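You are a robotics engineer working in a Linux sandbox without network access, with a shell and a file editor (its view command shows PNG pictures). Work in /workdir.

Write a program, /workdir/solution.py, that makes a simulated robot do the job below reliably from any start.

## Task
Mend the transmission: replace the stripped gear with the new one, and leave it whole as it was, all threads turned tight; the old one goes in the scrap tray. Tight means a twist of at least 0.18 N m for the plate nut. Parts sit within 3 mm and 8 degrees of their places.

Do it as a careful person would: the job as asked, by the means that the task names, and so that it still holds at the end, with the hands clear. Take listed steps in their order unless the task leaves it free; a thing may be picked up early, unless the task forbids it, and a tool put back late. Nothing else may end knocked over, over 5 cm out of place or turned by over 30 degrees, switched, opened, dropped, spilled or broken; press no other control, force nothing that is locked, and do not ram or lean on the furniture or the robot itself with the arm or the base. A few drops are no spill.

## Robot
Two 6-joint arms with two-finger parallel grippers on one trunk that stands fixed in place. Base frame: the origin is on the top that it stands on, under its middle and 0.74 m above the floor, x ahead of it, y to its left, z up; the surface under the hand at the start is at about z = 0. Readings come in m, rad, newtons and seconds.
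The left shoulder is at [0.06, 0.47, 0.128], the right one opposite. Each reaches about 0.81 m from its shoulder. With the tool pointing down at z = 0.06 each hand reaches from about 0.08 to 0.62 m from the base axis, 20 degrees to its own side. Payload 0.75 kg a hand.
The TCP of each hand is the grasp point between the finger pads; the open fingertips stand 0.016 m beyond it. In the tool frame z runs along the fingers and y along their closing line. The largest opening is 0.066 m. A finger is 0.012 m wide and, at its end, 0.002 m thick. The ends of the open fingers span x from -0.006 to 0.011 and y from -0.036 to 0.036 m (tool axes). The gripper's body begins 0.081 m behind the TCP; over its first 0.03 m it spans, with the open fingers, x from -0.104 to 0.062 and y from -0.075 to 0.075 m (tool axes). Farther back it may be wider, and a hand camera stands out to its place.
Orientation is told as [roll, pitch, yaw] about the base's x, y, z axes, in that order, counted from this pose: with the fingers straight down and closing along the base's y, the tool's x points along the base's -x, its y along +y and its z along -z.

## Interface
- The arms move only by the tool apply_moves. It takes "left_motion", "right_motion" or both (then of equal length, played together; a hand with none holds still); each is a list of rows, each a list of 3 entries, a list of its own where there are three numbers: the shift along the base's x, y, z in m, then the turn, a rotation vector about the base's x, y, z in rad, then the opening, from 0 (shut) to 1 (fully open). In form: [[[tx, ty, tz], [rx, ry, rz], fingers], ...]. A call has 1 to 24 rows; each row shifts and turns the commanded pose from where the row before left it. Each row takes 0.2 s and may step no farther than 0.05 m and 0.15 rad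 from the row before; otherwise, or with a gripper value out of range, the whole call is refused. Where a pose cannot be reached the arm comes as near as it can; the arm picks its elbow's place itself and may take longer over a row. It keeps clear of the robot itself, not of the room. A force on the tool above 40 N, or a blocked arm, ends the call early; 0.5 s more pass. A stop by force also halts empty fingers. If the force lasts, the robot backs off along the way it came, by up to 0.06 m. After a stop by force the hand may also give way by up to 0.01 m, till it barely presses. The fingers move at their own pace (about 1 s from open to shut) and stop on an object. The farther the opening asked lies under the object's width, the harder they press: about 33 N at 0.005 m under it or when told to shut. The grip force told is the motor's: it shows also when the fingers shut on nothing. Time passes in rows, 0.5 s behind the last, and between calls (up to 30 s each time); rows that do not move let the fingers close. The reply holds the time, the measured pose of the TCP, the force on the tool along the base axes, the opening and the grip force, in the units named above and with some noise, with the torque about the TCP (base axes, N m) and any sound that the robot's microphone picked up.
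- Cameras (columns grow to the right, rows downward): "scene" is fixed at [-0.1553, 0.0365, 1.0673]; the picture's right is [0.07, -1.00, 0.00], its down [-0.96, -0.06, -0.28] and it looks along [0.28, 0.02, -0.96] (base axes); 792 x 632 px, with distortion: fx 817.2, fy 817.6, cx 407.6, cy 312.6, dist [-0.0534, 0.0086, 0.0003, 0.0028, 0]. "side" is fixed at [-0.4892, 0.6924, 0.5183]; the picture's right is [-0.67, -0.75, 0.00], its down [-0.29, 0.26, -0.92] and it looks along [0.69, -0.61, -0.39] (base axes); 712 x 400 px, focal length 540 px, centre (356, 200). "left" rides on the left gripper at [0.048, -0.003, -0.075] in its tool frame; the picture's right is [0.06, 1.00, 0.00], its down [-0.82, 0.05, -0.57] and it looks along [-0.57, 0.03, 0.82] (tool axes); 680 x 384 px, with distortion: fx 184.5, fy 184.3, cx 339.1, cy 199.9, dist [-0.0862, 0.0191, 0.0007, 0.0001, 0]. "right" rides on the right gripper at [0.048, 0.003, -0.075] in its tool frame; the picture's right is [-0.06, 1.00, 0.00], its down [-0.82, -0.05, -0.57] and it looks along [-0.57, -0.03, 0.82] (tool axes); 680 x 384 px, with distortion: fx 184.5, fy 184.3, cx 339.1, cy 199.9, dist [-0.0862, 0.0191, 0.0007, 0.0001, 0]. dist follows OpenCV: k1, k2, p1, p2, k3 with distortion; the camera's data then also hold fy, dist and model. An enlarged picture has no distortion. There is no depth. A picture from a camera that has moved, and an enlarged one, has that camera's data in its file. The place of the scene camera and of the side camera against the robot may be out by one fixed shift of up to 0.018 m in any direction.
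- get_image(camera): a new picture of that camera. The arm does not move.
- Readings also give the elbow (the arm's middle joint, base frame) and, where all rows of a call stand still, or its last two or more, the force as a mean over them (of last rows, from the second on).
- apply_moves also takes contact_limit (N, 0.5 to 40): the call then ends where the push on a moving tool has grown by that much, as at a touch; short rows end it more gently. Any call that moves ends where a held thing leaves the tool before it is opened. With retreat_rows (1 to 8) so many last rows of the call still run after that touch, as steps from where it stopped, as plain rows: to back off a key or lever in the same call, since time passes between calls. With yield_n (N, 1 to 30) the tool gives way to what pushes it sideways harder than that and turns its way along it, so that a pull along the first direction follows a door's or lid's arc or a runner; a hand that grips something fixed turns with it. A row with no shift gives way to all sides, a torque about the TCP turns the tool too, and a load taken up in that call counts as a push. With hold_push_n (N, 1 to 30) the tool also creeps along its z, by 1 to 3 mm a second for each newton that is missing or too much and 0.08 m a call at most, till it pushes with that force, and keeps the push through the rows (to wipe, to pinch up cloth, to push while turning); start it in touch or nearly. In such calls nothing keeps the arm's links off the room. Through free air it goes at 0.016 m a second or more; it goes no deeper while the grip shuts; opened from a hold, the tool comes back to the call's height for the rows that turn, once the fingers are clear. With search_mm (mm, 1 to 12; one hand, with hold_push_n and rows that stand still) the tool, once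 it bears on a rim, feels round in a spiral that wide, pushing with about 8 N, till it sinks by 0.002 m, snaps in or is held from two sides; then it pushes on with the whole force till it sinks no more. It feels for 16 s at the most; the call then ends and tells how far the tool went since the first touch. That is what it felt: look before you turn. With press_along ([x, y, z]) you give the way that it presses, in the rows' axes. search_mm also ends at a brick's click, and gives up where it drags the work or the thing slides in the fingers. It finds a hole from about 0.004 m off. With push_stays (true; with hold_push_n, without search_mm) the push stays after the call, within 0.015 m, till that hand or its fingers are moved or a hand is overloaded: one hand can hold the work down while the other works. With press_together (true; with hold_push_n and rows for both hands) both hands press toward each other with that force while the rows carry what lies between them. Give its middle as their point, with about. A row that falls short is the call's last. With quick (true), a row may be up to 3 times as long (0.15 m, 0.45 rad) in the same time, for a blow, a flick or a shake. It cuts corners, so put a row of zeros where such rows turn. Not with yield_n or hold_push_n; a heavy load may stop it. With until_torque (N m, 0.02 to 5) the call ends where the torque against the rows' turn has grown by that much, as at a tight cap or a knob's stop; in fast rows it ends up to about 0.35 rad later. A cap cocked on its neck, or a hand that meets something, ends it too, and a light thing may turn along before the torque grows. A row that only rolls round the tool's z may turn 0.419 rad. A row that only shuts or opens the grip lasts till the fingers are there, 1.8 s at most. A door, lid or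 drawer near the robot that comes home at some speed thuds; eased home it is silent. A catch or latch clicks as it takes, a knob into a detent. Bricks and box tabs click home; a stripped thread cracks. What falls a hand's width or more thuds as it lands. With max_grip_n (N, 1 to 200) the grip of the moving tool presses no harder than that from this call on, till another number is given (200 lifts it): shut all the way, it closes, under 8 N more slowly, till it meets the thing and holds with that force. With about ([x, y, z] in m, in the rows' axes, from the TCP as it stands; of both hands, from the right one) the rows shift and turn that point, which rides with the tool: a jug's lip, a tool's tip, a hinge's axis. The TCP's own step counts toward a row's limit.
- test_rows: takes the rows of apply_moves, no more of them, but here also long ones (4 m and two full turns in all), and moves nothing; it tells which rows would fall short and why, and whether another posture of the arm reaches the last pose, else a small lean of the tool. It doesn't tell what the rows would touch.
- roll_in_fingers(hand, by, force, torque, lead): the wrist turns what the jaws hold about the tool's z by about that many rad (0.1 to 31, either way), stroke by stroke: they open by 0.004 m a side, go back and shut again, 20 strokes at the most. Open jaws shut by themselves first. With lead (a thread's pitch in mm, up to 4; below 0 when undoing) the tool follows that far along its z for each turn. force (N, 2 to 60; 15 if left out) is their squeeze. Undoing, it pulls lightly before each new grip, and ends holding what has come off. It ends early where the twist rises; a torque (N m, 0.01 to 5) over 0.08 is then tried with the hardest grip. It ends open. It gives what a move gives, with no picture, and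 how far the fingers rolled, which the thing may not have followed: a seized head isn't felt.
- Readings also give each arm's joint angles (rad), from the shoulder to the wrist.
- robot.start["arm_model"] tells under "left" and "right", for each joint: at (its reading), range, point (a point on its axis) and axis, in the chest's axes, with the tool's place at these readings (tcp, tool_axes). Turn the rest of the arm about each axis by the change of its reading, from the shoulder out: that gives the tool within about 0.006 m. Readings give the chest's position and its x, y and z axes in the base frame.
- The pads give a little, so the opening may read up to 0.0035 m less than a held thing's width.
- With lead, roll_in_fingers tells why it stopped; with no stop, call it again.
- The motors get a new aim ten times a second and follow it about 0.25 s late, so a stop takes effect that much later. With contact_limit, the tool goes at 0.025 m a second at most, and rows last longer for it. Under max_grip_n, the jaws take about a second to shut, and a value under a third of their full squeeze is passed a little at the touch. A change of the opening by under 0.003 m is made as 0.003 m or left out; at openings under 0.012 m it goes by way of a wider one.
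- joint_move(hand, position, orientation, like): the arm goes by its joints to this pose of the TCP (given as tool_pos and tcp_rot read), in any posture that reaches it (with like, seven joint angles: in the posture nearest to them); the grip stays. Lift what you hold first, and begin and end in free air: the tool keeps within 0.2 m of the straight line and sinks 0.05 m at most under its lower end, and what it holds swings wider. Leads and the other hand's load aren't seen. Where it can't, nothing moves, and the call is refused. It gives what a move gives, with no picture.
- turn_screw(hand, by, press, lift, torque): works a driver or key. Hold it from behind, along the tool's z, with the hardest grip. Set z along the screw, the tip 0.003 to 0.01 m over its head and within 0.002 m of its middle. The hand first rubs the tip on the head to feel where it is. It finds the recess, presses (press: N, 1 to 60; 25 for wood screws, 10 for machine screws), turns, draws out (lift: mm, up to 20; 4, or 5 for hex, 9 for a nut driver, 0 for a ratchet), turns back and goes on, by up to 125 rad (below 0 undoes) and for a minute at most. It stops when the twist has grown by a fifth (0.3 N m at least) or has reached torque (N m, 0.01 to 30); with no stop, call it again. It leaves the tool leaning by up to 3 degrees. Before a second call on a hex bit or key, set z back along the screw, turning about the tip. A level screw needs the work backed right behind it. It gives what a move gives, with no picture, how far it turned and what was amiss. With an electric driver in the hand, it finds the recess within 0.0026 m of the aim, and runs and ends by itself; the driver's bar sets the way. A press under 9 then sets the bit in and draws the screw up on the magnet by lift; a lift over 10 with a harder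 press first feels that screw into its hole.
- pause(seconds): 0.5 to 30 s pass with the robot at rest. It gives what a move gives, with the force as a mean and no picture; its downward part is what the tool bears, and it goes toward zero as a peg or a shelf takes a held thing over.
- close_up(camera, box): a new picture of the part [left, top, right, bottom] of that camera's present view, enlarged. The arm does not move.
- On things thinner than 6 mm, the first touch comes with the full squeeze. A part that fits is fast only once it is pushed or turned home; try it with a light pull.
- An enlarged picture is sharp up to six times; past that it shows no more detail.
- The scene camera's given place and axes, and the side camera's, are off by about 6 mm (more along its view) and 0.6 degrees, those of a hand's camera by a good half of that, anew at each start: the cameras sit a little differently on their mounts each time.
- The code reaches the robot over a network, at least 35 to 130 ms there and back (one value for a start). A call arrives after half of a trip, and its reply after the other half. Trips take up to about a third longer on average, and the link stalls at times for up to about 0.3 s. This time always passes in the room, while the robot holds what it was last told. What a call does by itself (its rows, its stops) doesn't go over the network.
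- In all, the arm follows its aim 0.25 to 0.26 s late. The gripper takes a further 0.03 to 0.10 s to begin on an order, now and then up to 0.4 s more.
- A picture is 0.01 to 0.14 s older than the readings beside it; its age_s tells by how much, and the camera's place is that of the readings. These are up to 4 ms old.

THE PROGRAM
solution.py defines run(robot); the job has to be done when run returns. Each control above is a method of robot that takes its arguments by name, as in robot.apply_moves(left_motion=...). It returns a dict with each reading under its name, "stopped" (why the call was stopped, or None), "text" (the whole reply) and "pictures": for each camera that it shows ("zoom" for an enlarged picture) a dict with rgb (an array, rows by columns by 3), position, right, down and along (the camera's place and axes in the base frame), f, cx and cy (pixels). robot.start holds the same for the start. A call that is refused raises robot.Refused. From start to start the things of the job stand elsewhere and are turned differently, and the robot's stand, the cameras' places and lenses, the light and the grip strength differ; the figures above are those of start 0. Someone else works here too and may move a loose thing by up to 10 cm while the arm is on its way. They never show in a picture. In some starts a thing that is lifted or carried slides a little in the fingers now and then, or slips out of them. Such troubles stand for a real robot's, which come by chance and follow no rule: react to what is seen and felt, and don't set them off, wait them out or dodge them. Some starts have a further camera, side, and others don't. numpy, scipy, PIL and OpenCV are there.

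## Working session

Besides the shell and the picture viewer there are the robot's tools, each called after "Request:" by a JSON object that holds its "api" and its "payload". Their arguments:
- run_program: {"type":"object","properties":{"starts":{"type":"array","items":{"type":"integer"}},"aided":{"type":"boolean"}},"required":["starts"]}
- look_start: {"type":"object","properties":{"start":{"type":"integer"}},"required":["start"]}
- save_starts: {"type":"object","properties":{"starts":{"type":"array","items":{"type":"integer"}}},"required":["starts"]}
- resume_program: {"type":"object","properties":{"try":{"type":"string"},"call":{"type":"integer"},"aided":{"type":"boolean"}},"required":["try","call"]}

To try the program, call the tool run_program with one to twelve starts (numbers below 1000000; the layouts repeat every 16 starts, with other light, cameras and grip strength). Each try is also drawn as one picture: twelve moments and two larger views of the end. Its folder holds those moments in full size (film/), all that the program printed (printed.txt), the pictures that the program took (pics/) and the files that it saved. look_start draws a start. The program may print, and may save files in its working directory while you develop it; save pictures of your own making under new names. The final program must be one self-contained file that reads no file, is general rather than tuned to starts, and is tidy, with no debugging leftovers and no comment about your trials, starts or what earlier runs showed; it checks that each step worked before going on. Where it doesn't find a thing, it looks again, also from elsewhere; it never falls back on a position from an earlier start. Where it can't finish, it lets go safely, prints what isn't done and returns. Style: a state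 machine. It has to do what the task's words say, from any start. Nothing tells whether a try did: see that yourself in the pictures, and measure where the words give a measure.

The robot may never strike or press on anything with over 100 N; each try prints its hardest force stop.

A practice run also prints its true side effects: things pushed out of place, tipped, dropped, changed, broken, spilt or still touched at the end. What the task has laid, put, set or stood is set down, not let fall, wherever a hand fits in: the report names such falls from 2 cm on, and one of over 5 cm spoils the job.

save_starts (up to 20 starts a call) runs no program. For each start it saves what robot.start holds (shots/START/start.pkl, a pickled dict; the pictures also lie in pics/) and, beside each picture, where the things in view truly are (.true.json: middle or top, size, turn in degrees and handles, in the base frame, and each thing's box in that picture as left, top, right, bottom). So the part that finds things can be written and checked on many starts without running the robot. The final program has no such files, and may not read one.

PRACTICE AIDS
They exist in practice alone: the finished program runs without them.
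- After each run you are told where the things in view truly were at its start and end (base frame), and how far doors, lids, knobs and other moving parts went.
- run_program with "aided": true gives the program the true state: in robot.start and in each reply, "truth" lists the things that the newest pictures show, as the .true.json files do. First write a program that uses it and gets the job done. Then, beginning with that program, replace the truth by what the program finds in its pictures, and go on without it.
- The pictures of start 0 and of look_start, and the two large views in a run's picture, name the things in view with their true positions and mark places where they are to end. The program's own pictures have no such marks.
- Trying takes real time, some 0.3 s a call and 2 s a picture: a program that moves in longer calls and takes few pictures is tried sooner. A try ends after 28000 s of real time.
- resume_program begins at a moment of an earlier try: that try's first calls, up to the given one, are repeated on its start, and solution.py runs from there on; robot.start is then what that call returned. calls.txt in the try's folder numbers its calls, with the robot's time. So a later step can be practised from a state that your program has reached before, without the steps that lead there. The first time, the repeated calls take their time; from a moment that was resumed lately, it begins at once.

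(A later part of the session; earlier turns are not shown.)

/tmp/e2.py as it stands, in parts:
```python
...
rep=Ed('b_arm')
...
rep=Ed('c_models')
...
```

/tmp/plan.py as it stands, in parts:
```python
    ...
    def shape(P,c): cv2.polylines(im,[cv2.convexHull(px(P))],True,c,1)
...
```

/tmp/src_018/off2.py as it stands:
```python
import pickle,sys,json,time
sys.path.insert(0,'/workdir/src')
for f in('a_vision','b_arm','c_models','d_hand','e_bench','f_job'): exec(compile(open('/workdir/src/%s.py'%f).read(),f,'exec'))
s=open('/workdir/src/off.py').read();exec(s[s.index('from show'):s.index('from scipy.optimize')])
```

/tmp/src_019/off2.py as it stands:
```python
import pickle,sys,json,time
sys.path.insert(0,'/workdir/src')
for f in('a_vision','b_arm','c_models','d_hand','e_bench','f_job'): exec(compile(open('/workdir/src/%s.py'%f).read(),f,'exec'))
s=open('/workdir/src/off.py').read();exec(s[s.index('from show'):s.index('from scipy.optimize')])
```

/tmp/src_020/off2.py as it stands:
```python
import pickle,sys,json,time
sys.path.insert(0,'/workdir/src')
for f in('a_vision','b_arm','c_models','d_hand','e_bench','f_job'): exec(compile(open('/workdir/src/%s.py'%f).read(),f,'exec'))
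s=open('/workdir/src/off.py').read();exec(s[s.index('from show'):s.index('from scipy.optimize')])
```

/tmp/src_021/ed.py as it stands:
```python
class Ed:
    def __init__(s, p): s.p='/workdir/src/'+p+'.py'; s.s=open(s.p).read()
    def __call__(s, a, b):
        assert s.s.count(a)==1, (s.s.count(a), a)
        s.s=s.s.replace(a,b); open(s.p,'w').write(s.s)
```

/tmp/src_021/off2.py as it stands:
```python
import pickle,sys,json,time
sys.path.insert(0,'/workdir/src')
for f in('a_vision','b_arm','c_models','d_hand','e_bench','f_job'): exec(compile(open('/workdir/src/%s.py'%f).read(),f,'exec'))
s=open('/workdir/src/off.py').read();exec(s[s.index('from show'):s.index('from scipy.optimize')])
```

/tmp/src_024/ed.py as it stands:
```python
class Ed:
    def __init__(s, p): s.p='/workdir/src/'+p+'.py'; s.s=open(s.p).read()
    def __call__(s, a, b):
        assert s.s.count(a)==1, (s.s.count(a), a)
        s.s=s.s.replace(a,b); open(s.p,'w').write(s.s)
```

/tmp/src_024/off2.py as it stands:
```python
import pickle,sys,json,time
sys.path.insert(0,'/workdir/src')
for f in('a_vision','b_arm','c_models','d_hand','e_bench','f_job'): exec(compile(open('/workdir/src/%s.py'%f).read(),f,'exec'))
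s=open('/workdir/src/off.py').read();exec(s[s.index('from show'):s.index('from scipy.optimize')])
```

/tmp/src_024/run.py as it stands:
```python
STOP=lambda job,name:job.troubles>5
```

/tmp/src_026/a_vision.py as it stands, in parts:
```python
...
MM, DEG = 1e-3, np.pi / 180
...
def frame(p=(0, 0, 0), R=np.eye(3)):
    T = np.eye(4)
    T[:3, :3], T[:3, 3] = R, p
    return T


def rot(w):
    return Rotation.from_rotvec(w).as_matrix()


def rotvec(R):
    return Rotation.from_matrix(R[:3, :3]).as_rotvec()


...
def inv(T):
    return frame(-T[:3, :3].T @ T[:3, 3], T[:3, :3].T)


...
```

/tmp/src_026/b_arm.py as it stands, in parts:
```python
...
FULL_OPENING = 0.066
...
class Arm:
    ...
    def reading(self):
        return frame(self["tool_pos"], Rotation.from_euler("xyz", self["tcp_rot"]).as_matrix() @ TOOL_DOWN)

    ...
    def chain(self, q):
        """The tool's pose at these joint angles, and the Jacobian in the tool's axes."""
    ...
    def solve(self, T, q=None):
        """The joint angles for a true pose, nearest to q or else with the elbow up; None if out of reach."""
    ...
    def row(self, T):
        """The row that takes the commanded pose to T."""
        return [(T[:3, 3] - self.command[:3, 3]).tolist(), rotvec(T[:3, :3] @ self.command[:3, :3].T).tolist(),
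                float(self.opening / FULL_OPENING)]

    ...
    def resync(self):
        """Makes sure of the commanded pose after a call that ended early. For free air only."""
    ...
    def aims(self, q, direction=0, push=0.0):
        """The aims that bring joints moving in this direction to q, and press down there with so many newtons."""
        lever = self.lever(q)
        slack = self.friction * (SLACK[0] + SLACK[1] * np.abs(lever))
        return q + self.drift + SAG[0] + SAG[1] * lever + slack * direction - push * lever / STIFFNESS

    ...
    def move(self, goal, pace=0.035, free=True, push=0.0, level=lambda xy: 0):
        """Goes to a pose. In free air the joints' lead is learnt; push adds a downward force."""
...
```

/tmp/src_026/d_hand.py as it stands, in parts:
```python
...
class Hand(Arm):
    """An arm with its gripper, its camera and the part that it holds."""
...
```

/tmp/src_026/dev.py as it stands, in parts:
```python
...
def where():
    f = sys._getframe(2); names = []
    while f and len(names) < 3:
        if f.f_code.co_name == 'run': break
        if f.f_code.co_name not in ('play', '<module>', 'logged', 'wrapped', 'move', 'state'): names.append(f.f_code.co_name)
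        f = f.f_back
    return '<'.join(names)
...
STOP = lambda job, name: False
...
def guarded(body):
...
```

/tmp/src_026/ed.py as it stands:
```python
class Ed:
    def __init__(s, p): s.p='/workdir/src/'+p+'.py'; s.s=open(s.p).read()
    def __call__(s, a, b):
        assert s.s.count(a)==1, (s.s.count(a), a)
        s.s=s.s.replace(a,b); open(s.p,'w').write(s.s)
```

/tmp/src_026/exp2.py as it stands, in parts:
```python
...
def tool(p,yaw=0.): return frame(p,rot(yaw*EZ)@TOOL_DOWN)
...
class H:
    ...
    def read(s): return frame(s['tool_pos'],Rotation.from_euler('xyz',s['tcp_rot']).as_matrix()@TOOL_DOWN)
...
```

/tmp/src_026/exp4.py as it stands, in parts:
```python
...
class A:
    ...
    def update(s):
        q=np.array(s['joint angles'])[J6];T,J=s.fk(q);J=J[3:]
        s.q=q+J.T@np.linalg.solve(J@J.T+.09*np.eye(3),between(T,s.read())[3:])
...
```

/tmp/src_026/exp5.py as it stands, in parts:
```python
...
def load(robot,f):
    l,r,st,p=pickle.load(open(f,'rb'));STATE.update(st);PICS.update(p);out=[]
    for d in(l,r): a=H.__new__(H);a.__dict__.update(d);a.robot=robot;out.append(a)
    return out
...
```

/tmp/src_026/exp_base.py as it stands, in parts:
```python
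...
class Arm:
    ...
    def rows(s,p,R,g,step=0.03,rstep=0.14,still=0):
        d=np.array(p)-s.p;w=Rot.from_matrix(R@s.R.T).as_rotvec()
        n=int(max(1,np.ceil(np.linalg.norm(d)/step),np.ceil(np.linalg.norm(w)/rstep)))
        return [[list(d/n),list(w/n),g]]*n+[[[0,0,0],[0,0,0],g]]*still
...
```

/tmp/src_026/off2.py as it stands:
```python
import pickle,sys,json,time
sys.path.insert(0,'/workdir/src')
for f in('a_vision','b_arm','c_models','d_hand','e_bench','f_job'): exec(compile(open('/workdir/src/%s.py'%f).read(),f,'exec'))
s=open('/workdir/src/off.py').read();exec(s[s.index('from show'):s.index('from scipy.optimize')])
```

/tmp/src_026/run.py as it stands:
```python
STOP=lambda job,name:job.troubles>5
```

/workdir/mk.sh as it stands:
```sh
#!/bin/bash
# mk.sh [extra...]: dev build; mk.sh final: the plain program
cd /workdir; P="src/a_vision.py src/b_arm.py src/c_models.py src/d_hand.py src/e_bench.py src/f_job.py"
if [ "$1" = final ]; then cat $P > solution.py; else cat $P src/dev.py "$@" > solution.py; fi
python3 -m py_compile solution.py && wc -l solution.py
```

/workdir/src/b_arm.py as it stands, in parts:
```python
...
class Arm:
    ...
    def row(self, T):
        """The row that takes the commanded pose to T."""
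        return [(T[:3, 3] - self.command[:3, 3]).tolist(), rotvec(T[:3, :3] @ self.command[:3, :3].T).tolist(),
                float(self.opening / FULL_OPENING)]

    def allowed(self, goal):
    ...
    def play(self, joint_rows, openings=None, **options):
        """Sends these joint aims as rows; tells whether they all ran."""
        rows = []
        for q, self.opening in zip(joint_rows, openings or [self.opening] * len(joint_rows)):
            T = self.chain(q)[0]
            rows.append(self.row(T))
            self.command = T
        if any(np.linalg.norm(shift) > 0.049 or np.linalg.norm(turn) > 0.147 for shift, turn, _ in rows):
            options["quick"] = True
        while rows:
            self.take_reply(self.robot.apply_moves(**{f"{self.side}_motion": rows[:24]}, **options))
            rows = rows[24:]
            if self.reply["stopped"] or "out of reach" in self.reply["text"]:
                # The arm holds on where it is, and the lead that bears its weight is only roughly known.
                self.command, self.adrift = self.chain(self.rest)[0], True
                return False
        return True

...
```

```bash
cd /workdir && cat > /tmp/m2.py <<'EOF'
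exec(open('/workdir/src/off2.py').read())
import glob
np.set_printoptions(precision=1)
for f in sorted(glob.glob('/workdir/runs/02[46]_start*')):
    SS=[pickle.loads(s) for s in pickle.load(open(f+'/states.pkl','rb'))[1]]
    out=[]
    for st,part in(('pick_up','plate'),('press_home','plate'),('lift_off','old gear')):
        S=[S for S in SS if S['state']==st and S['job']['part']==part]
        if not S: continue
        h=Hand.__new__(Hand);h.__dict__.update(S[-1]['hands']['right'])
        out.append('%s %s'%(((h.reading()-h.chain(h.q)[0])[:3,3]*1e3),np.degrees(h.drift)[[1,2,4]]))
    M=pickle.load(open(f+'/moves.pkl','rb'))
    sat=[np.mean([np.abs(m['drift']).max()>1.49*DEG for m in M if m['side']==s]) for s in('left','right')]
    print(f[-12:],' | '.join(out),'sat %.2f %.2f'%tuple(sat))
EOF
python3 /tmp/m2.py
```

```text
024_start109 [0.1 0.1 0.1] [-0.8  1.5 -1. ] | [-0.1 -0.3 -0. ] [-1.3  1.5 -1. ] | [-0.1  0.2 -0.1] [-0.9  1.4 -0.8] sat 0.00 0.03
024_start112 [-0.   0.1 -0.1] [-0.2  0.6 -0.6] | [-0.1  0.1 -0.1] [-0.8  1.2 -0.7] | [ 0.  0. -0.] [-0.1  0.5 -0.4] sat 0.00 0.01
024_start113 [0.1 0.  0. ] [-0.2  0.5 -0. ] sat 0.00 0.00
024_start114 [ 0.1 -0.  -0.1] [-0.5  0.8 -0.3] | [ 0.   0.1 -0. ] [-1.3  0.8 -0.4] | [ 0.1 -0.1  0.1] [ 0.1 -0.1  0.2] sat 0.00 0.00
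024_start115 [-0.  -0.2 -0.2] [ 0.1  0.1 -0.5] | [ 0.1 -0.1  0.2] [-0.2 -0.3 -0.3] | [-0.   0.2  0.1] [ 0.5 -1.   0.7] sat 0.00 0.00
024_start116 [ 0.   0.2 -0.1] [ 0.2 -0.2  0. ] | [-0.   0.   0.1] [-0.1 -0.  -0.1] | [-0.  -0.   0.1] [ 0.2  0.1 -0.4] sat 0.00 0.00
024_start117 [ 0.  0. -0.] [ 0.2 -0.2 -0.2] | [-0.  -0.3 -0. ] [-0.2 -0.  -0.2] | [-0.   0.2 -0.1] [ 0.1 -0.4  0.2] sat 0.00 0.01
024_start118 [-0.1 -0.1  0.1] [-0.   0.6 -0.8] | [0.1 0.  0. ] [-0.5  0.9 -1.1] | [-0.1  0.2 -0.1] [ 0.3 -0.3  0.2] sat 0.00 0.00
024_start119 [-0.1  0.  -0.1] [ 0.9 -0.8 -0.1] | [-0.1 -0.1 -0. ] [ 0.2 -0.3 -0.1] | [ 0.  -0.2 -0.1] [ 1.  -0.9  0.1] sat 0.00 0.00
024_start120 [-0.1  0.  -0.1] [ 0.6 -1.1  0.2] | [-0.1  0.   0. ] [ 0.  -0.9  0.1] | [-0.  -0.1  0.1] [ 1.  -1.5  0.5] sat 0.00 0.02
024_start121 [-0.1 -0.1  0. ] [-0.5  0.4 -0.2] | [-0.   0.   0.1] [-0.5  0.3 -0. ] | [-0.  -0.1  0. ] [0.  0.  0.2] sat 0.00 0.00
024_start122 [-0.1 -0.2  0. ] [-0.3 -0.5  0.5] | [0.2 0.1 0.1] [-0.3 -1.2  1. ] | [-0.1 -0.1 -0. ] [ 0.1 -0.2  0.1] sat 0.00 0.03
026_start108 [ 0.  -0.1  0.1] [-0.3  0.9 -0.8] | [-0.1  0.   0. ] [-0.9  1.1 -0.9] | [-0.1 -0.1 -0.1] [-0.   0.7 -0.6] sat 0.00 0.02
026_start113 [-0.1 -0.3  0.2] [ 0.1 -0.3  0.1] | [ 0.  -0.2  0.1] [-0.2 -0.6  0.1] | [ 0.1  0.  -0. ] [ 0.2 -0.4  0.4] sat 0.00 0.00
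026_start117 [0.  0.  0.1] [ 0.   0.4 -0.4] | [ 0.1 -0.3  0.1] [ 0.1 -0.6  0.2] | [-0.1 -0.1  0. ] [ 0.   0.2 -0.4] sat 0.00 0.00
026_start119 [-0.1  0.   0.1] [ 0.3 -0.6  0.4] | [0.  0.1 0. ] [-0.2 -0.4  0.2] | [-0.  -0.2  0. ] [ 0.5 -0.5  0.2] sat 0.00 0.01
026_start123 [ 0.  -0.  -0.1] [-0.1  0.3 -0.1] | [-0.   0.   0.1] [-0.7  0.9 -0.5] | [ 0.1 -0.1  0. ] [ 0.  -0.1 -0.1] sat 0.00 0.04
026_start124 [ 0.  -0.1 -0.1] [-0.6  0.5  0. ] | [ 0.  -0.1 -0. ] [-1.2  0.3  0.4] | [-0.1 -0.  -0.1] [-0.3  0.7 -0.3] sat 0.00 0.00
026_start125 [ 0.  -0.2  0. ] [-0.8  1.2 -1.1] | [-0.  -0.   0.1] [-1.3  0.9 -1.1] | [-0.1 -0.1  0. ] [-0.8  1.5 -0.9] sat 0.00 0.03
026_start126 [ 0.2 -0.  -0.1] [-0.1 -0.6  0.3] | [ 0.  -0.1  0. ] [-0.1 -0.9  0.3] | [-0.1 -0.3  0.2] [ 0.3 -0.6  0.4] sat 0.00 0.00
026_start127 [ 0.1  0.1 -0.1] [ 1.  -1.5  0.8] | [-0.  0. -0.] [ 1.4 -1.5  1.4] | [-0.  -0.1  0. ] [ 1.2 -1.5  1.2] sat 0.00 0.28
026_start128 [-0.1  0.1  0.1] [ 0.2 -0.6  0.4] | [-0.   0.1 -0.1] [-0.2 -1.   0.3] | [0.  0.1 0.1] [-0.4  0.9 -0.6] sat 0.01 0.01
026_start129 [ 0.1  0.1 -0. ] [ 0.2 -0.1 -0.1] | [ 0.  0. -0.] [ 0.2 -0.7  0.1] | [-0.1  0.1 -0.1] [ 0.3 -0.3 -0.3] sat 0.00 0.02
026_start130 [-0.1 -0.2 -0.1] [-0.2 -0.4  0.5] | [-0.1  0.   0. ] [-0.1 -1.3  1. ] | [-0.  -0.1  0. ] [ 0.  -0.1 -0.1] sat 0.00 0.02
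```

```bash
cd /workdir && cat > /tmp/m3.py <<'EOF'
exec(open('/workdir/src/off2.py').read())
import glob
np.set_printoptions(precision=2)
for f in sorted(glob.glob('/workdir/runs/026_start*'))+sorted(glob.glob('/workdir/runs/024_start12*')):
    SS=[pickle.loads(s) for s in pickle.load(open(f+'/states.pkl','rb'))[1]]
    M=pickle.load(open(f+'/moves.pkl','rb'))
    for side in('left','right'):
        h=Hand.__new__(Hand);h.__dict__.update(SS[-1]['hands'][side]);h.drift=np.zeros(6);h.friction=np.ones(6)
        A=[];B=[];r=[];jj=[];n=[];D=[]
        for m in M:
            if m['side']!=side: continue
            if not m['ok']: break
            if not any(w in m['where'] for w in('travel','rise','calibrate','search','grip_on_rig')) or 'set_fingers' in m['where'] or len(m['rows'])<2 or abs(m['F'][2])>9: continue
            step=m['rows'][-1]-m['rows'][-2]; d=np.sign(step)
            use=(np.abs(step)>0.4*DEG)&(np.abs(m['q']-m['before'])>2*DEG)&(np.sign(m['q']-m['before'])==d)
            res=m['rows'][-1]-h.aims(m['q'],d)
            T,J=h.chain(m['q']); R=np.kron(np.eye(2),T[:3,:3]); Ji=np.linalg.inv(R@J)
            for j in np.where(use)[0]: A.append(np.eye(6)[j]);B.append(Ji[j]);r.append(res[j]);jj.append(j);D.append(np.eye(6)[j]*d[j])
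        A,B,r,jj,D=map(np.array,(A,B,r,jj,D))
        out=[]
        for X in(A,B,np.c_[A,B[:,3:]],np.c_[A,B[:,3:],D]):
            x=np.linalg.solve(X.T@X+1e-4*np.eye(X.shape[1]),X.T@r); e=r-X@x
            out.append('%.2f'%(e[np.isin(jj,[1,2,4])].std()/DEG))
            if X is B: xb=x/np.r_[[DEG]*3,[MM]*3]
        print(f[-12:],side[0],len(r),'raw %.2f'%(np.sqrt(np.mean(r[np.isin(jj,[1,2,4])]**2))/DEG),*out,'cart',xb,'| both',x[:6]/DEG,x[6:9]/MM)
EOF
python3 /tmp/m3.py; head -12 runs/026_start127/log.txt | cut -c1-250
```

```text
026_start108 l 129 raw 0.50 0.37 0.34 0.33 0.32 cart [-0.14 -0.27  0.    2.17  0.86  3.04] | both [-0.07 -0.19  0.63  0.   -0.57 -0.01] [1.1  0.02 4.98]
026_start108 r 267 raw 0.60 0.51 0.51 0.50 0.50 cart [ 0.06  0.17 -0.16  0.27 -0.34 -1.27] | both [-0.04 -0.24 -0.1   0.08  0.27  0.1 ] [ 0.82  0.16 -3.08]
026_start113 l 133 raw 0.38 0.29 0.27 0.26 0.21 cart [-0.25  0.12  0.05  2.11 -0.86  1.83] | both [ 0.36 -0.21  0.03  0.13 -0.03  0.34] [ 4.09 -0.29  0.67]
026_start113 r 105 raw 0.40 0.40 0.39 0.38 0.38 cart [ 0.22  0.83 -0.23 -1.38  0.52  0.48] | both [ 0.04 -0.11  0.33  0.   -0.31  0.09] [1.76 0.05 1.34]
026_start117 l 134 raw 0.31 0.28 0.28 0.28 0.27 cart [-0.22  0.11  0.05  2.54  0.7   0.27] | both [ 0.2  -0.12 -0.03  0.16 -0.08  0.17] [ 3.67  1.22 -0.41]
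026_start117 r 241 raw 0.42 0.39 0.37 0.37 0.36 cart [-0.09 -0.17 -0.04 -1.13  0.79 -1.5 ] | both [ 0.02 -0.13 -0.04  0.    0.19  0.09] [-1.6   1.32 -2.03]
026_start119 l 127 raw 0.39 0.32 0.32 0.31 0.28 cart [ 0.13 -0.28 -0.1   1.43  0.85  1.08] | both [-0.19 -0.59  0.55  0.    0.04 -0.2 ] [ 0.1  -2.12  1.21]
026_start119 r 257 raw 0.51 0.46 0.44 0.43 0.39 cart [ 0.11 -0.08 -0.08  0.32  1.59 -0.48] | both [ 0.18 -0.02  0.06  0.   -0.13  0.26] [ 0.81  1.22 -0.72]
026_start123 l 137 raw 0.37 0.30 0.30 0.30 0.30 cart [-0.1   0.06  0.    0.16  1.27  1.02] | both [-0.02 -0.03  0.    0.03 -0.06 -0.04] [0.24 1.52 0.83]
026_start123 r 270 raw 0.53 0.53 0.52 0.51 0.51 cart [ 0.07  0.12 -0.05 -2.9   0.49  0.53] | both [-0.09 -0.17 -0.2   0.    0.32 -0.06] [-2.76  0.74 -1.22]
026_start124 l 127 raw 0.27 0.24 0.24 0.24 0.23 cart [-0.14 -0.06  0.05  0.43  0.42  0.92] | both [ 0.07 -0.19  0.11  0.   -0.06  0.11] [0.55 0.17 0.45]
026_start124 r 282 raw 0.51 0.46 0.45 0.44 0.44 cart [ 0.03 -0.3   0.03  0.21 -0.79  1.87] | both [-0.3  -0.2  -0.14  0.    0.19 -0.22] [-1.85 -0.18  0.17]
026_start125 l 91 raw 0.33 0.30 0.29 0.29 0.29 cart [-0.11  0.36  0.14  0.3   0.69  0.14] | both [ 0.33 -0.27  0.49 -0.07 -0.3   0.33] [ 2.9  -0.06  1.6 ]
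026_start125 r 286 raw 0.61 0.53 0.50 0.50 0.50 cart [ 0.3   0.22  0.05 -2.44  0.13  0.34] | both [-0.26 -0.02 -0.09  0.01 -0.12 -0.31] [-2.72 -0.7  -0.08]
026_start126 l 133 raw 0.66 0.39 0.36 0.37 0.36 cart [-0.2   0.4  -0.01 -2.17  1.38 -1.87] | both [-0.05  0.08 -0.08 -0.08 -0.14 -0.15] [-1.07  2.34 -1.7 ]
026_start126 r 256 raw 0.55 0.40 0.35 0.35 0.35 cart [0.08 0.05 0.15 0.28 0.96 1.67] | both [-0.12 -0.16  0.    0.    0.05 -0.25] [0.13 1.21 0.93]
026_start127 l 133 raw 0.32 0.26 0.25 0.24 0.20 cart [-0.15  0.52  0.01  1.01 -0.62  0.91] | both [ 0.31 -0.37  0.05  0.12  0.25  0.21] [ 4.35 -1.14 -0.75]
026_start127 r 262 raw 0.99 0.68 0.46 0.44 0.44 cart [ 0.09 -0.09  0.23 -0.27  3.6   0.86] | both [-0.08 -0.26  0.26  0.   -0.16 -0.26] [-0.61  4.08  0.83]
026_start128 l 137 raw 0.37 0.28 0.25 0.25 0.24 cart [-0.28  0.13  0.07 -1.81 -0.32  2.53] | both [ 0.04  0.01  0.23  0.   -0.43  0.06] [-1.24  0.43  3.48]
026_start128 r 145 raw 0.67 0.48 0.43 0.42 0.41 cart [ 0.12  0.34 -0.1   0.67  0.75  2.33] | both [-0.3  -0.03  0.4   0.   -0.45 -0.22] [0.7  0.65 4.07]
026_start129 l 131 raw 0.42 0.32 0.29 0.29 0.22 cart [-0.1  -0.01  0.06  2.48  0.68  2.17] | both [ 0.55 -0.16  0.08 -0.05  0.01  0.54] [4.8  0.98 1.29]
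026_start129 r 254 raw 0.48 0.44 0.36 0.35 0.35 cart [-0.07 -0.21  0.08 -1.38  1.55 -1.24] | both [-0.06 -0.25  0.26 -0.02 -0.04 -0.08] [-2.1   2.54 -1.15]
026_start130 l 134 raw 0.55 0.42 0.41 0.40 0.40 cart [-0.19  0.38  0.1  -0.89  2.01  1.04] | both [ 0.41 -0.09  0.22  0.   -0.22  0.34] [2.   2.46 1.72]
026_start130 r 258 raw 0.61 0.47 0.43 0.43 0.42 cart [ 0.05 -0.17 -0.08 -2.39  1.18  1.85] | both [ 0.15 -0.2  -0.07 -0.09  0.11  0.21] [-2.35  1.46  0.57]
024_start120 l 161 raw 0.40 0.31 0.29 0.29 0.26 cart [-0.12 -0.19 -0.04 -0.75 -0.56  2.2 ] | both [-0.26 -0.08  0.48  0.07 -0.49 -0.26] [-2.32 -0.85  3.96]
024_start120 r 261 raw 0.60 0.47 0.36 0.36 0.35 cart [ 0.15  0.04 -0.03 -2.43  3.06 -1.22] | both [-0.05 -0.18 -0.27  0.03  0.3  -0.01] [-2.37  3.17 -3.5 ]
024_start121 l 152 raw 0.42 0.32 0.32 0.32 0.28 cart [-0.1  -0.25  0.17 -0.2   1.02  2.38] | both [-0.02 -0.03 -0.12 -0.04 -0.    0.17] [-1.12  1.33  1.38]
024_start121 r 260 raw 0.46 0.43 0.42 0.41 0.40 cart [ 0.16  0.07 -0.01 -2.09  0.5   1.56] | both [-0.09 -0.13  0.2   0.08 -0.24 -0.03] [-2.1   0.37  1.7 ]
024_start122 l 155 raw 0.29 0.24 0.24 0.24 0.23 cart [ 0.02 -0.35 -0.    2.89  0.47  1.23] | both [ 0.13 -0.21 -0.58  0.    0.74  0.17] [ 2.34  0.03 -2.99]
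024_start122 r 274 raw 0.69 0.44 0.40 0.40 0.38 cart [ 0.07 -0.14  0.03 -0.62  0.46  3.62] | both [-0.01 -0.1   0.09 -0.01 -0.12 -0.02] [-0.97  0.5   3.36]
1 l __init__<__init__<__init__ t0 [257.2 131.7 300.7] [ 0.7  0.5 -0.2] lag [0. 0. 0.] F [0.9, -0.2, 0.8] Mz 0.01 w 0.0659 0.0 
1 r __init__<__init__<__init__ t0 [ 269.9 -103.   300.8] [-0.7  0.4  0.4] lag [0. 0. 0.] F [-0.1, 0.1, 0.6] Mz -0.02 w 0.0659 0.1 
===== 1 wake 
2 l resync<wake t1 [257.2 131.7 300.7] [ 0.7  0.5 -0.2] lag [0. 0. 0.] F [0.0, 0.8, -2.2] Mz 0.03 w 0.0659 0.0 
3 l wake t3 [122.2 301.  260.3] [  0.   -0.1 -89.9] lag [-2.7  0.7  1.7] F [1.2, -3.0, 1.9] Mz 0.03 w 0.0659 0.0 
4     calibrate_camera  True share 0.90 n 101 strain 7.7 fits 2 2.2s [-0.1 -0.1  0.5 -1.9  6.   1.5]
5 r resync<wake t4 [ 269.8 -103.1  300.6] [-0.8  0.4  0.4] lag [0.1 0.  0.1] F [-1.0, -2.9, -2.3] Mz -0.04 w 0.0659 0.0 
6 r wake t6 [ 122.2 -299.6  260.4] [-0.1 -0.  89.6] lag [-2.8 -2.2  1.5] F [1.1, 2.6, 1.8] Mz -0.01 w 0.0659 0.1 
7     calibrate_camera  True share 0.99 n 111 strain 1.8 fits 2 2.1s [-0.1 -0.2  0.2 -0.5 -1.3 -2.4]
===== 7 find_rig 
8 l find_rig t8 [148.8 100.4 248.6] [  0.    0.6 -89.8] lag [-1.3 -3.3  5.8] F [-1.2, 5.2, -3.6] Mz 0.0 w 0.0659 0.0 
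9     sight_fixed  True share 0.88 n 344 strain 3.9 fits 1 0.0s moved [ 7.5 12.5 -2.3] [-2.3   3.93 -1.74]
```

```bash
cd /workdir && cat > /tmp/m4.py <<'EOF'
exec(open('/workdir/src/off2.py').read())
import glob
np.set_printoptions(precision=1)
for run in sys.argv[1:]:
    f='/workdir/runs/'+run
    SS=[pickle.loads(s) for s in pickle.load(open(f+'/states.pkl','rb'))[1]]
    M=pickle.load(open(f+'/moves.pkl','rb'))
    side='right'
    h=Hand.__new__(Hand);h.__dict__.update(SS[-1]['hands'][side]);h.drift=np.zeros(6);h.friction=np.ones(6)
    out=[]
    for m in M:
        if m['side']!=side: continue
        if not m['ok']: out.append('%d STOP'%m['n']); continue
        if not any(w in m['where'] for w in('travel','rise','calibrate','search','wake')) or 'set_fingers' in m['where'] or len(m['rows'])<2 or abs(m['F'][2])>9: continue
        step=m['rows'][-1]-m['rows'][-2]; d=np.sign(step)
        use=(np.abs(step)>0.3*DEG)&(np.abs(m['q']-m['before'])>2*DEG)
        if not use[[1,2]].all(): continue
        e=(h.chain(m['rows'][-1])[0]-h.chain(h.aims(m['q'],d))[0])[:3,3]*1e3
        out.append('%d:%s%s'%(m['n'],'+' if m['held'] else '',e[1:]))
    print(run,' '.join(out),'\n')
EOF
python3 /tmp/m4.py 026_start127 024_start120 026_start125 026_start128
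```

```text
026_start127 6:[-0.4 -0.4] 20:[0.3 0.8] 22:[-0.3 -0.9] 24:[-0.4  0.8] 26:[1.2 0.7] 28:[-0.7 -1.3] 29:[ 0.  -1.4] 32:[ 1.  -0.5] 101:[1.8 1.6] 168:+[2.6 0.9] 169:+[2.8 1.4] 181:[2.6 1.6] 182:[2.9 1.8] 194:+[2.3 1.2] 195:+[3.  1.2] 206:[ 2.2 -0. ] 207:[4.  0.2] 220:+[3.8 0.9] 221:+[3.7 1. ] 233:[3.9 0.2] 234:[2.6 0.2] 235:[4.2 0.2] 252:+[3.5 4.1] 253:+[3.2 2.3] 254:+[4.7 2.5] 265:[3.3 0.3] 266:[4.1 1. ] 267:[5.1 1. ] 282:+[4.1 0.6] 283:+[3.2 0.8] 294:[3.8 1. ] 295:[4.7 0.3] 296:[ 4.2 -0.2] 316:+[3.5 0.7] 328:[3.7 0.4] 330:[ 3.5 -0.7] 361:[ 5.7 -0.1] 383:+[3.9 3.8] 384:+[4.4 1.1] 385:+[4.8 2.4] 398:[ 3.8 -1.9] 399:[4.3 0.2] 400:[ 3.7 -0.7] 466:[4.  0.5] 477:+[4.6 0.8] 479:+[5.1 2.6] 502:[1.7 1. ] 503:[3.5 2.2] 514:+[3.5 1. ] 515:+[4.6 0.7] 516:+[5.4 1.6] 539:[4.1 1.5] 540:[3.8 2.5] 551:+[5.8 2. ] 553:+[5.1 3.7] 619:[4.3 1.3] 620:[4.2 1.1] 621:[4.7 1.3] 702:[4.  3.1] 713:+[4.8 1.7] 714:+[4.9 2.4] 715:+[5.7 3.1] 775 STOP 794:[-1.1 -1.1] 795:[-0.1  0.1] 807:+[-0.1  0.7] 808:+[1.  0.1] 809:+[-0.1  1.3] 830:[-1.2  0.5] 831:[-1.  -0.4] 842:+[-0.8  0.2] 843:+[0.6 0.7] 864:[-0.3  0.6] 865:[-0.8  0.8] 868:[-0.2 -0.3] 869:[-0.8 -0.2] 

024_start120 6:[-1.7 -3. ] 20:[3.  2.2] 22:[1.8 0.7] 24:[0.3 0.8] 26:[1.8 1. ] 28:[-0.9 -0.5] 110:[1.8 0.4] 181:+[0.5 0.4] 182:+[0.2 0. ] 193:[2.2 0.1] 194:[ 4.4 -0.3] 195:[3.3 0.1] 208:+[ 1.9 -0.2] 221:[ 3.  -0.1] 222:[ 3.9 -0.4] 235:+[ 0.3 -0.7] 236:+[ 2.9 -0.2] 247:[ 4.2 -0. ] 248:[ 1.8 -0.5] 249:[ 4.  -1.3] 263:+[2.5 3.8] 264:+[1.1 1.2] 276:[ 2.9 -0.5] 278:[ 4.3 -0.3] 296:+[ 3.3 -2.3] 297:+[ 5.6 -2.1] 308:[ 4.2 -1.7] 309:[ 5.4 -0.4] 310:[ 4.5 -3.1] 329:+[ 4.3 -3.2] 330:+[ 3.9 -1.3] 341:[ 4.7 -3.3] 342:[ 3.  -0.3] 374:[4.1 0.5] 375:[ 4.2 -2.6] 389:+[4.2 0.7] 390:+[ 2.5 -2.3] 391:+[ 3.2 -0.7] 407:[ 4.8 -2.2] 408:[ 5.3 -3.2] 479:[3.  0.2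] 480:[ 3.1 -1.3] 491:+[ 4.7 -1.8] 492:+[ 4.8 -0.8] 493:+[6.2 0.1] 515:[ 3.3 -3. ] 516:[ 4.7 -2.2] 527:+[ 2.8 -1.6] 528:+[ 2.5 -0.6] 529:+[ 4.5 -1.4] 554:[ 1.2 -2.3] 566:+[ 4.2 -1. ] 568:+[ 2.2 -0. ] 592:[ 2.5 -1.1] 593:[ 0.9 -4.2] 594:[ 1.5 -4. ] 677:[ 2.8 -3.9] 688:+[ 2.5 -2.1] 689:+[ 1.5 -1.4] 690:+[ 4.4 -3.3] 757 STOP 771:[-0.  -0.7] 772:[-1.9 -2.3] 783:+[-1.1  2. ] 784:+[-0.1  1.5] 785:+[0.  2.7] 802:[-0.4  0. ] 814:+[ 0.8 -0.3] 815:+[1.5 1.9] 836:[-1.5 -2.6] 837:[-0.3  1.7] 840:[ 0.  -0.7] 

026_start125 6:[-2.4  3.8] 20:[0.8 0.8] 22:[ 0.6 -0.8] 24:[0.  1.5] 26:[-0.2  0.6] 28:[-0.6  0.5] 29:[0.4 0.4] 32:[ 0.6 -0.8] 107:[-1.   1.8] 171:+[2.2 0.9] 172:+[0.1 0. ] 183:[ 0.9 -0.3] 184:[0.4 0.4] 185:[2.5 1.8] 196:+[-0.2 -0.8] 197:+[0.3 0.7] 208:[ 0.2 -0.7] 209:[ 0.2 -0.3] 210:[ 0.1 -1.3] 225:+[ 0.6 -1.9] 226:+[1.  0.8] 237:[ 1.  -3.2] 238:[ 0.7 -1.5] 239:[ 1.2 -2.7] 255:+[0.  2.3] 256:+[ 0.3 -0.7] 257:+[0.5 0.5] 268:[-0.8 -0.8] 269:[-1.3 -1.4] 270:[-1.8  0.2] 286:+[-0.7 -0. ] 298:[-0.3 -1.3] 299:[ 2.  -0.2] 314:+[-1.4 -0.3] 315:+[ 1.4 -0.1] 326:[ 1.4 -0.9] 327:[0.7 0.8] 361:[ 2.6 -2.7] 380:+[-1.4  0.7] 381:+[ 1.5 -1.9] 382:+[0.9 0.7] 396:[ 0.2 -0.6] 397:[-0.8 -2.7] 496:[0.5 1.5] 507:+[0.1 2.2] 508:+[0.6 3.4] 509:+[-1.3  2.4] 530:[-0.4  1.7] 531:[-3.6 -1.4] 532:[-1.3 -0.5] 536:[ 0.  -0.6] 554:+[-1.2  0.1] 555:+[-0.8  0.9] 578:[-1.2  0.3] 579:[-1.7 -3.5] 592:+[-1.6  2.4] 594:+[2.4 3.1] 621:[-1.3  0.6] 622:[-1.9  3.4] 709:[-0.5  3.7] 721:+[-0.3  2. ] 722:+[-0.7  3.7] 723:+[1.2 2.6] 785 STOP 805:[-2.9  0.2] 806:[-0.7  1.1] 820:+[1.8 1.3] 821:+[0.1 1.2] 822:+[1.2 2.4] 842:[-1.2 -2.8] 843:[-1.2  1.1] 854:+[0.2 1.7] 855:+[0.2 0.8] 856:+[-0.6  0.6] 887:[-1.3 -1.9] 888:[-2.3  1.1] 891:[-2.3 -0.8] 892:[ 0.1 -0.3] 

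026_start128 6:[1.9 0.9] 20:[-0.  -0.6] 22:[-0.6  0.4] 24:[-1.4  0.6] 26:[0.9 1.4] 28:[-1.9  2.3] 32:[-0.7  0.6] 107:[1.8 1.3] 176:+[0.9 1.5] 177:+[-1.5  3.2] 189:[-3.5  4.3] 190:[0.7 1.4] 203:+[1.5 3.4] 204:+[1.1 3.7] 215:[1.2 3.6] 216:[1.7 1.9] 217:[-0.3  3.9] 229:+[-1.   4.7] 230:+[0.5 5.2] 242:[1.3 0.7] 243:[1.4 3. ] 244:[1.6 5. ] 259:+[1.7 6.2] 260:+[ 1.5 -0.6] 272:[1.8 0.8] 273:[2.  2.2] 274:[-0.3  3.8] 291:+[0.1 1.8] 292:+[1.1 1.8] 303:[-0.3  0.2] 304:[0.6 1.4] 312 STOP 337:+[ 1.6 -1. ] 350:[-1.6 -0.6] 352:[-0.4 -1.5] 383:[-1.4 -0.1] 397:+[1.3 2.2] 398:+[1.5 1. ] 399:+[0.7 2.2] 412:[ 0.8 -0.2] 413:[ 1.1 -1.9] 496:+[-0.1 -2.1] 498:+[0.7 0.6] 519:[-0.1  0.4] 520:[ 0.6 -0.2] 531:+[-0.2  0.4] 532:+[1. 1.] 556:[ 0.5 -1.3] 557:[0.8 3.6] 568:+[2.3 2.5] 570:+[1.2 5.1] 592:[1.9 0.8] 593:[3.2 0.1] 594:[1.4 2.4] 701:+[1.8 2. ] 702:+[2.6 2.8] 703:+[1.9 4. ] 762 STOP 781:[-2.9 -0.6] 782:[-0.8  1.1] 793:+[0.  0.4] 794:+[2.  2.3] 795:+[0.5 2.9] 815:[ 1.7 -1. ] 816:[0.9 3.6] 829:+[0.3 1.3] 830:+[-2.3  1.1] 831:+[0.8 1.4] 857:[-2.3  2.5] 858:[-0.3  3.6] 861:[-1.4  0.9] 862:[-0.7 -0.3] 
```

```bash
cd /workdir && cat > src/exp8.py <<'EOF'
def probe(robot):
    hand = Hand(robot, 'left'); hand.resync()
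    home = tool([0.12, 0.25, 0.22], hand.facing)
    def ref():
        for s in (1, -1):
            r = robot.apply_moves(left_motion=[[[s*0.01, s*0.01, s*0.01], [s*.03, s*.03, s*.03], 1]] * 3)
        return np.r_[np.array(r['left_tool_pos']) * 1e3, np.degrees(r['left_tcp_rot'])]
    hand.move(home)
    a = ref(); print('again', (ref() - a).round(2))
    for shift, turn, calls in ((0.00004, 0.0004, 8), (-0.00014, -0.00004, 8), (0.0004, -0.0014, 2)):
        a = ref()
        for k in range(calls): robot.apply_moves(left_motion=[[[0, shift, 0], [0, 0, turn], 1]] * 24)
        print('asked', round(shift * calls * 24e3, 2), round(np.degrees(turn * calls * 24), 2), 'got', (ref() - a).round(2))
    a = ref()
    for k in range(40): robot.apply_moves(left_motion=[[[0, 0, 0], [0, 0, 0], 1]])
    print('40 still calls', (ref() - a).round(2)); a = ref()
    for k in range(10):
        for o in (0, 1): robot.apply_moves(left_motion=[[[0, 0, 0], [0, 0, 0], o]] * 2)
    print('20 finger calls', (ref() - a).round(2)); a = ref()
    for k in range(10):
        for s in (1, -1): robot.apply_moves(left_motion=[[[0, 0, 0], [0, 0, s * .4], 1]] * 4, quick=True)
    print('20 quick rolls', (ref() - a).round(2)); a = ref()
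    for k in range(10):
        for s in (1, -1): robot.apply_moves(left_motion=[[[s * .02, -s * .03, -s * .01], [0, 0, s * .1], 1]] * 4)
    print('20 moves', (ref() - a).round(2))
run = guarded(probe)
EOF
./mk.sh src/exp8.py
```

```text
1827 solution.py
```

Request:
{"api": "run_program", "payload": {"starts": [127]}}

```text
start 127: the program ran to its end; ended at 263 s after 152 calls; force stops 0; side effects: none; picture: runs/027_start127/film.png
truly, at the start (base frame, m): new gear middle [0.027, 0.19, 0.006], turned -70.0 degrees; brass pinion middle [0.14, 0.074, 0.094], turned -90.0 degrees; output gear middle [0.14, 0.036, 0.09], turned -90.0 degrees; bearing plate middle [0.14, 0.06, 0.112], turned -90.0 degrees; output pulley middle [0.14, 0.036, 0.126], turned -90.0 degrees; plate nut middle [0.14, 0.146, 0.127], turned -90.0 degrees; plate nut middle [0.14, -0.026, 0.127], turned -90.0 degrees; shaft keeper middle [0.14, 0.036, 0.144], turned -90.0 degrees; stripped gear middle [0.14, 0.074, 0.076], turned -90.0 degrees; scrap tray top [0.225, -0.22, 0.004], turned -90.0 degrees; leaflet middle [0.301, 0.257, 0.133], turned -90.0 degrees; scrap tray middle [0.225, -0.22, 0.013], turned -90.0 degrees; pine blank middle [0.4, -0.24, 0.01], turned 91.0 degrees; cordless driver middle [0.533, 0.187, 0.028], turned 90.0 degrees; wood screw middle [0.57, -0.09, 0.076], turned to 0.0 degrees (shut 0.0, open 3240.0); pine blank middle [0.4, -0.35, 0.01], turned 83.0 degrees
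truly, at the end (base frame, m): new gear middle [0.027, 0.19, 0.006], turned -70.0 degrees; brass pinion middle [0.14, 0.074, 0.094], turned -90.0 degrees; output gear middle [0.14, 0.036, 0.09], turned -90.0 degrees; bearing plate middle [0.14, 0.06, 0.112], turned -90.0 degrees; output pulley middle [0.14, 0.036, 0.126], turned -90.0 degrees; plate nut middle [0.14, 0.146, 0.127], turned -90.0 degrees; plate nut middle [0.14, -0.026, 0.127], turned -90.0 degrees; shaft keeper middle [0.14, 0.036, 0.144], turned -90.0 degrees; stripped gear middle [0.14, 0.074, 0.076], turned -90.0 degrees; scrap tray top [0.225, -0.22, 0.004], turned -90.0 degrees; leaflet middle [0.301, 0.257, 0.133], turned -90.0 degrees; scrap tray middle [0.225, -0.22, 0.013], turned -90.0 degrees; pine blank middle [0.4, -0.24, 0.01], turned 91.0 degrees; wood screw middle [0.57, -0.09, 0.076], turned to 0.0 degrees (shut 0.0, open 3240.0); pine blank middle [0.4, -0.35, 0.01], turned 83.0 degrees; cordless driver middle [0.533, 0.187, 0.028], turned 90.0 degrees
truly, parts that move: wood screw turns from 0 (shut) to 3240 (open) degrees: 0 at the start, 0 to 0 on the way, 0 at the end
again [ 0.3   0.   -0.1   0.   -0.06 -0.23]
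asked 7.68 4.4 got [-0.5  -1.   -0.5   0.   -0.11  4.13]
asked -26.88 -0.44 got [ -0.6  -19.6    0.4   -0.11   0.17  -0.06]
asked 19.2 -3.85 got [ 0.4  19.9  -0.3  -0.4   0.   -3.67]
40 still calls [-0.6 -0.1  0.4  0.   0.   0. ]
20 finger calls [ 0.1  -0.6   0.3  -0.11  0.11 -0.23]
20 quick rolls [ 0.4  -0.3   1.1   0.17  0.11  0.17]
20 moves [-0.4  -0.5   0.1   0.11 -0.34  0.29]
calls 153 real 146 s
```

```bash
cd /workdir && python3 - <<'EOF'
exec(open('/workdir/src/ed.py').read()); rep=Ed('b_arm')
rep('''        """The row that takes the commanded pose to T."""
        return [(T[:3, 3] - self.command[:3, 3]).tolist(), rotvec(T[:3, :3] @ self.command[:3, :3].T).tolist(),
                float(self.opening / FULL_OPENING)]
''','''        """The row that takes the commanded pose to T, in the four decimals that the robot takes."""
        shift, turn = T[:3, 3] - self.command[:3, 3], rotvec(T[:3, :3] @ self.command[:3, :3].T)
        return [shift.round(4).tolist(), turn.round(4).tolist(), float(self.opening / FULL_OPENING)]
''')
rep('''            T = self.chain(q)[0]
            rows.append(self.row(T))
            self.command = T
''','''            rows.append(self.row(self.chain(q)[0]))
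            self.command = frame(self.command[:3, 3] + rows[-1][0], rot(rows[-1][1]) @ self.command[:3, :3])
''')
EOF
./mk.sh src/run.py; python3 /tmp/p.py "output gear" | tail -14;  python3 /tmp/p.py "keeper" | tail -14
```

```text
1801 solution.py
024_start122 before [ 0.3  0.2  0.  -0.1] end [-0.   0.1 -0.2 -0.3 -0. ] jig 0 settles 6 ggg
026_start108 before [-0.7 -0.8  0.1  0.3] end [ 0.6  0.1 -0.1 -0.5  0.1] jig 0 settles 7 ggg
026_start113 before [-0.2 -0.1  0.3  0.1] end [ 0.4  0.2  0.3 -0.1 -0.1] jig 0 settles 2 ggg
026_start117 before [-0.1  0.1 -0.1  0. ] end [-0.2  0.1  0.  -0.2  0.1] jig 0 settles 2 ggg
026_start119 before [-0.1  0.4 -0.1  0.1] end [ 0.3 -0.   0.2 -0.3 -0.1] jig 0 settles 6 ggg
026_start123 before [-0.2  0.3  0.3 -0.1] end [ 0.  -0.1 -0.1 -0.1 -0.1] jig 0 settles 7 ggg
026_start124 before [ 0.2  0.3 -0.1 -0.1] end [ 0.5 -0.2  0.1 -0.3 -0.2] jig 0 settles 2 ggg
026_start125 before [ 0.2  0.  -0.1  0.3] end [-0.3 -0.1 -0.1  0.   0. ] jig 0 settles 4 ggg
026_start126 before [ 0.1  0.1 -0.  -0. ] end [-0.7  0.4 -0.2 -0.4 -0.1] jig 0 settles 4 ggg
026_start127 before [ 0.1  0.1 -0.1 -0. ] end [ 0.2 -0.4  0.1  0.1  0.2] jig 0 settles 5 ggg
026_start128 before [ 0.1  0.1 -0.3 -0. ] end [ 0.1 -0.1 -0.1 -0.1 -0.1] jig 0 settles 2 ggg
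026_start129 before [-0.1  0.3 -0.  -0.1] end [ 0.5 -0.1 -0.2 -0.2 -0.1] jig 0 settles 5 ggg
026_start130 before [-0.1 -0.5 -0.1  0.1] end [ 0.5  0.3 -0.  -0.6 -0.2] jig 0 settles 1 ggg
[-0.02  0.05 -0.04  0.01  0.01  0.03 -0.07 -0.23 -0.03] [0.27 0.36 0.17 0.15 0.37 0.21 0.18 0.21 0.2 ]
024_start122 before [ 0.2 -0.2 -0.  -0.1] end [-0.1  0.2 -0.3 -0.2  1.1] jig 0 settles 2 TT
026_start108 before [-0.1 -0.2 -0.  -0. ] end [ 0.5  1.   0.2 -0.6 -2.6] jig 0 settles 3 TT
026_start113 before [-0.1  0.1 -0.  -0.2] end [-0.  -0.4 -0.4 -0.1  1.3] jig 0 settles 7 TTT
026_start117 before [-0.1  0.  -0.1  0. ] end [ 0.1  0.8 -0.2 -0.6  0.3] jig 0 settles 2 TTT
026_start119 before [-0.3 -0.3  0.2 -0.5] end [ 0.2  0.8 -0.5  0.  -3.8] jig 0 settles 4 TT
026_start123 before [-0.1 -0.3  0.2  0.1] end [-0.1  0.4  0.1 -0.4 -1. ] jig 0 settles 4 TT
026_start124 before [ 0.3  0.3 -0.  -0.1] end [-0.4  1.1 -0.1 -0.6  1.3] jig 0 settles 5 TT
026_start125 before [ 0.1 -0.4 -0.  -0. ] end [-0.6 -0.4 -0.2 -0.4 11.8] jig 1 settles 2 TTT
026_start126 before [-0.1 -0.4  0.1  0.1] end [-0.3  0.5 -0.3 -0.2  9.2] jig 0 settles 4 TT
026_start127 before [ 0.  -0.2  0.1  0. ] end [ 0.1  0.3 -0.  -0.3  8.4] jig 0 settles 2 TTT
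026_start128 before [-0.2 -0.1 -0.1 -0.1] end [ 0.   0.3 -0.9  0.   2.5] jig 0 settles 7 TTT
026_start129 before [-0.   0.1 -0.   0.1] end [ 0.2  1.  -0.5  0.1 -0.2] jig 1 settles 2 TT
026_start130 before [-0.4 -0.4  0.1  0.1] end [ 0.  -0.1  0.3 -0.7 -3.2] jig 0 settles 5 TTT
[-0.01 -0.05  0.05 -0.    0.04  0.34 -0.22 -0.25  1.89] [0.28 0.28 0.1  0.14 0.29 0.45 0.27 0.32 5.48]
```

```bash
cd /workdir; ls; cat mk.sh; cat src/run.py; wc -l src/*.py solution.py; ls runs | tail -30
```

```text
__pycache__
mk.sh
pics
runs
shots
solution.py
src
start0
#!/bin/bash
# mk.sh [extra...]: dev build; mk.sh final: the plain program
cd /workdir; P="src/a_vision.py src/b_arm.py src/c_models.py src/d_hand.py src/e_bench.py src/f_job.py"
if [ "$1" = final ]; then cat $P > solution.py; else cat $P src/dev.py "$@" > solution.py; fi
python3 -m py_compile solution.py && wc -l solution.py
STOP=lambda job,name:job.troubles>5
   350 src/a_vision.py
   299 src/b_arm.py
   206 src/c_models.py
   166 src/d_hand.py
   123 src/dev.py
   115 src/e_bench.py
     5 src/ed.py
   104 src/exp2.py
    50 src/exp3.py
    70 src/exp4.py
    89 src/exp5.py
    47 src/exp6.py
    25 src/exp7.py
    26 src/exp8.py
    36 src/exp_base.py
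   541 src/f_job.py
    25 src/fit1.py
    58 src/fit2.py
    52 src/fit3.py
    70 src/fit4.py
    50 src/fit5.py
    41 src/fit6.py
    20 src/fit7.py
    33 src/kin0.py
    35 src/kin1.py
    16 src/kin2.py
    14 src/look.py
    93 src/off.py
     4 src/off2.py
    23 src/plot.py
    30 src/replay.py
     1 src/run.py
    15 src/run12.py
    11 src/run5a.py
    17 src/run5b.py
    25 src/run6a.py
    17 src/sheet.py
    20 src/show.py
    12 src/spots.py
    22 src/stats.py
    89 src/vis0.py
  1801 solution.py
  4846 total
021_start110
021_start111
022_start109
023_start109
024_start109
024_start112
024_start113
024_start114
024_start115
024_start116
024_start117
024_start118
024_start119
024_start120
024_start121
024_start122
025_start0
026_start108
026_start113
026_start117
026_start119
026_start123
026_start124
026_start125
026_start126
026_start127
026_start128
026_start129
026_start130
027_start127
```

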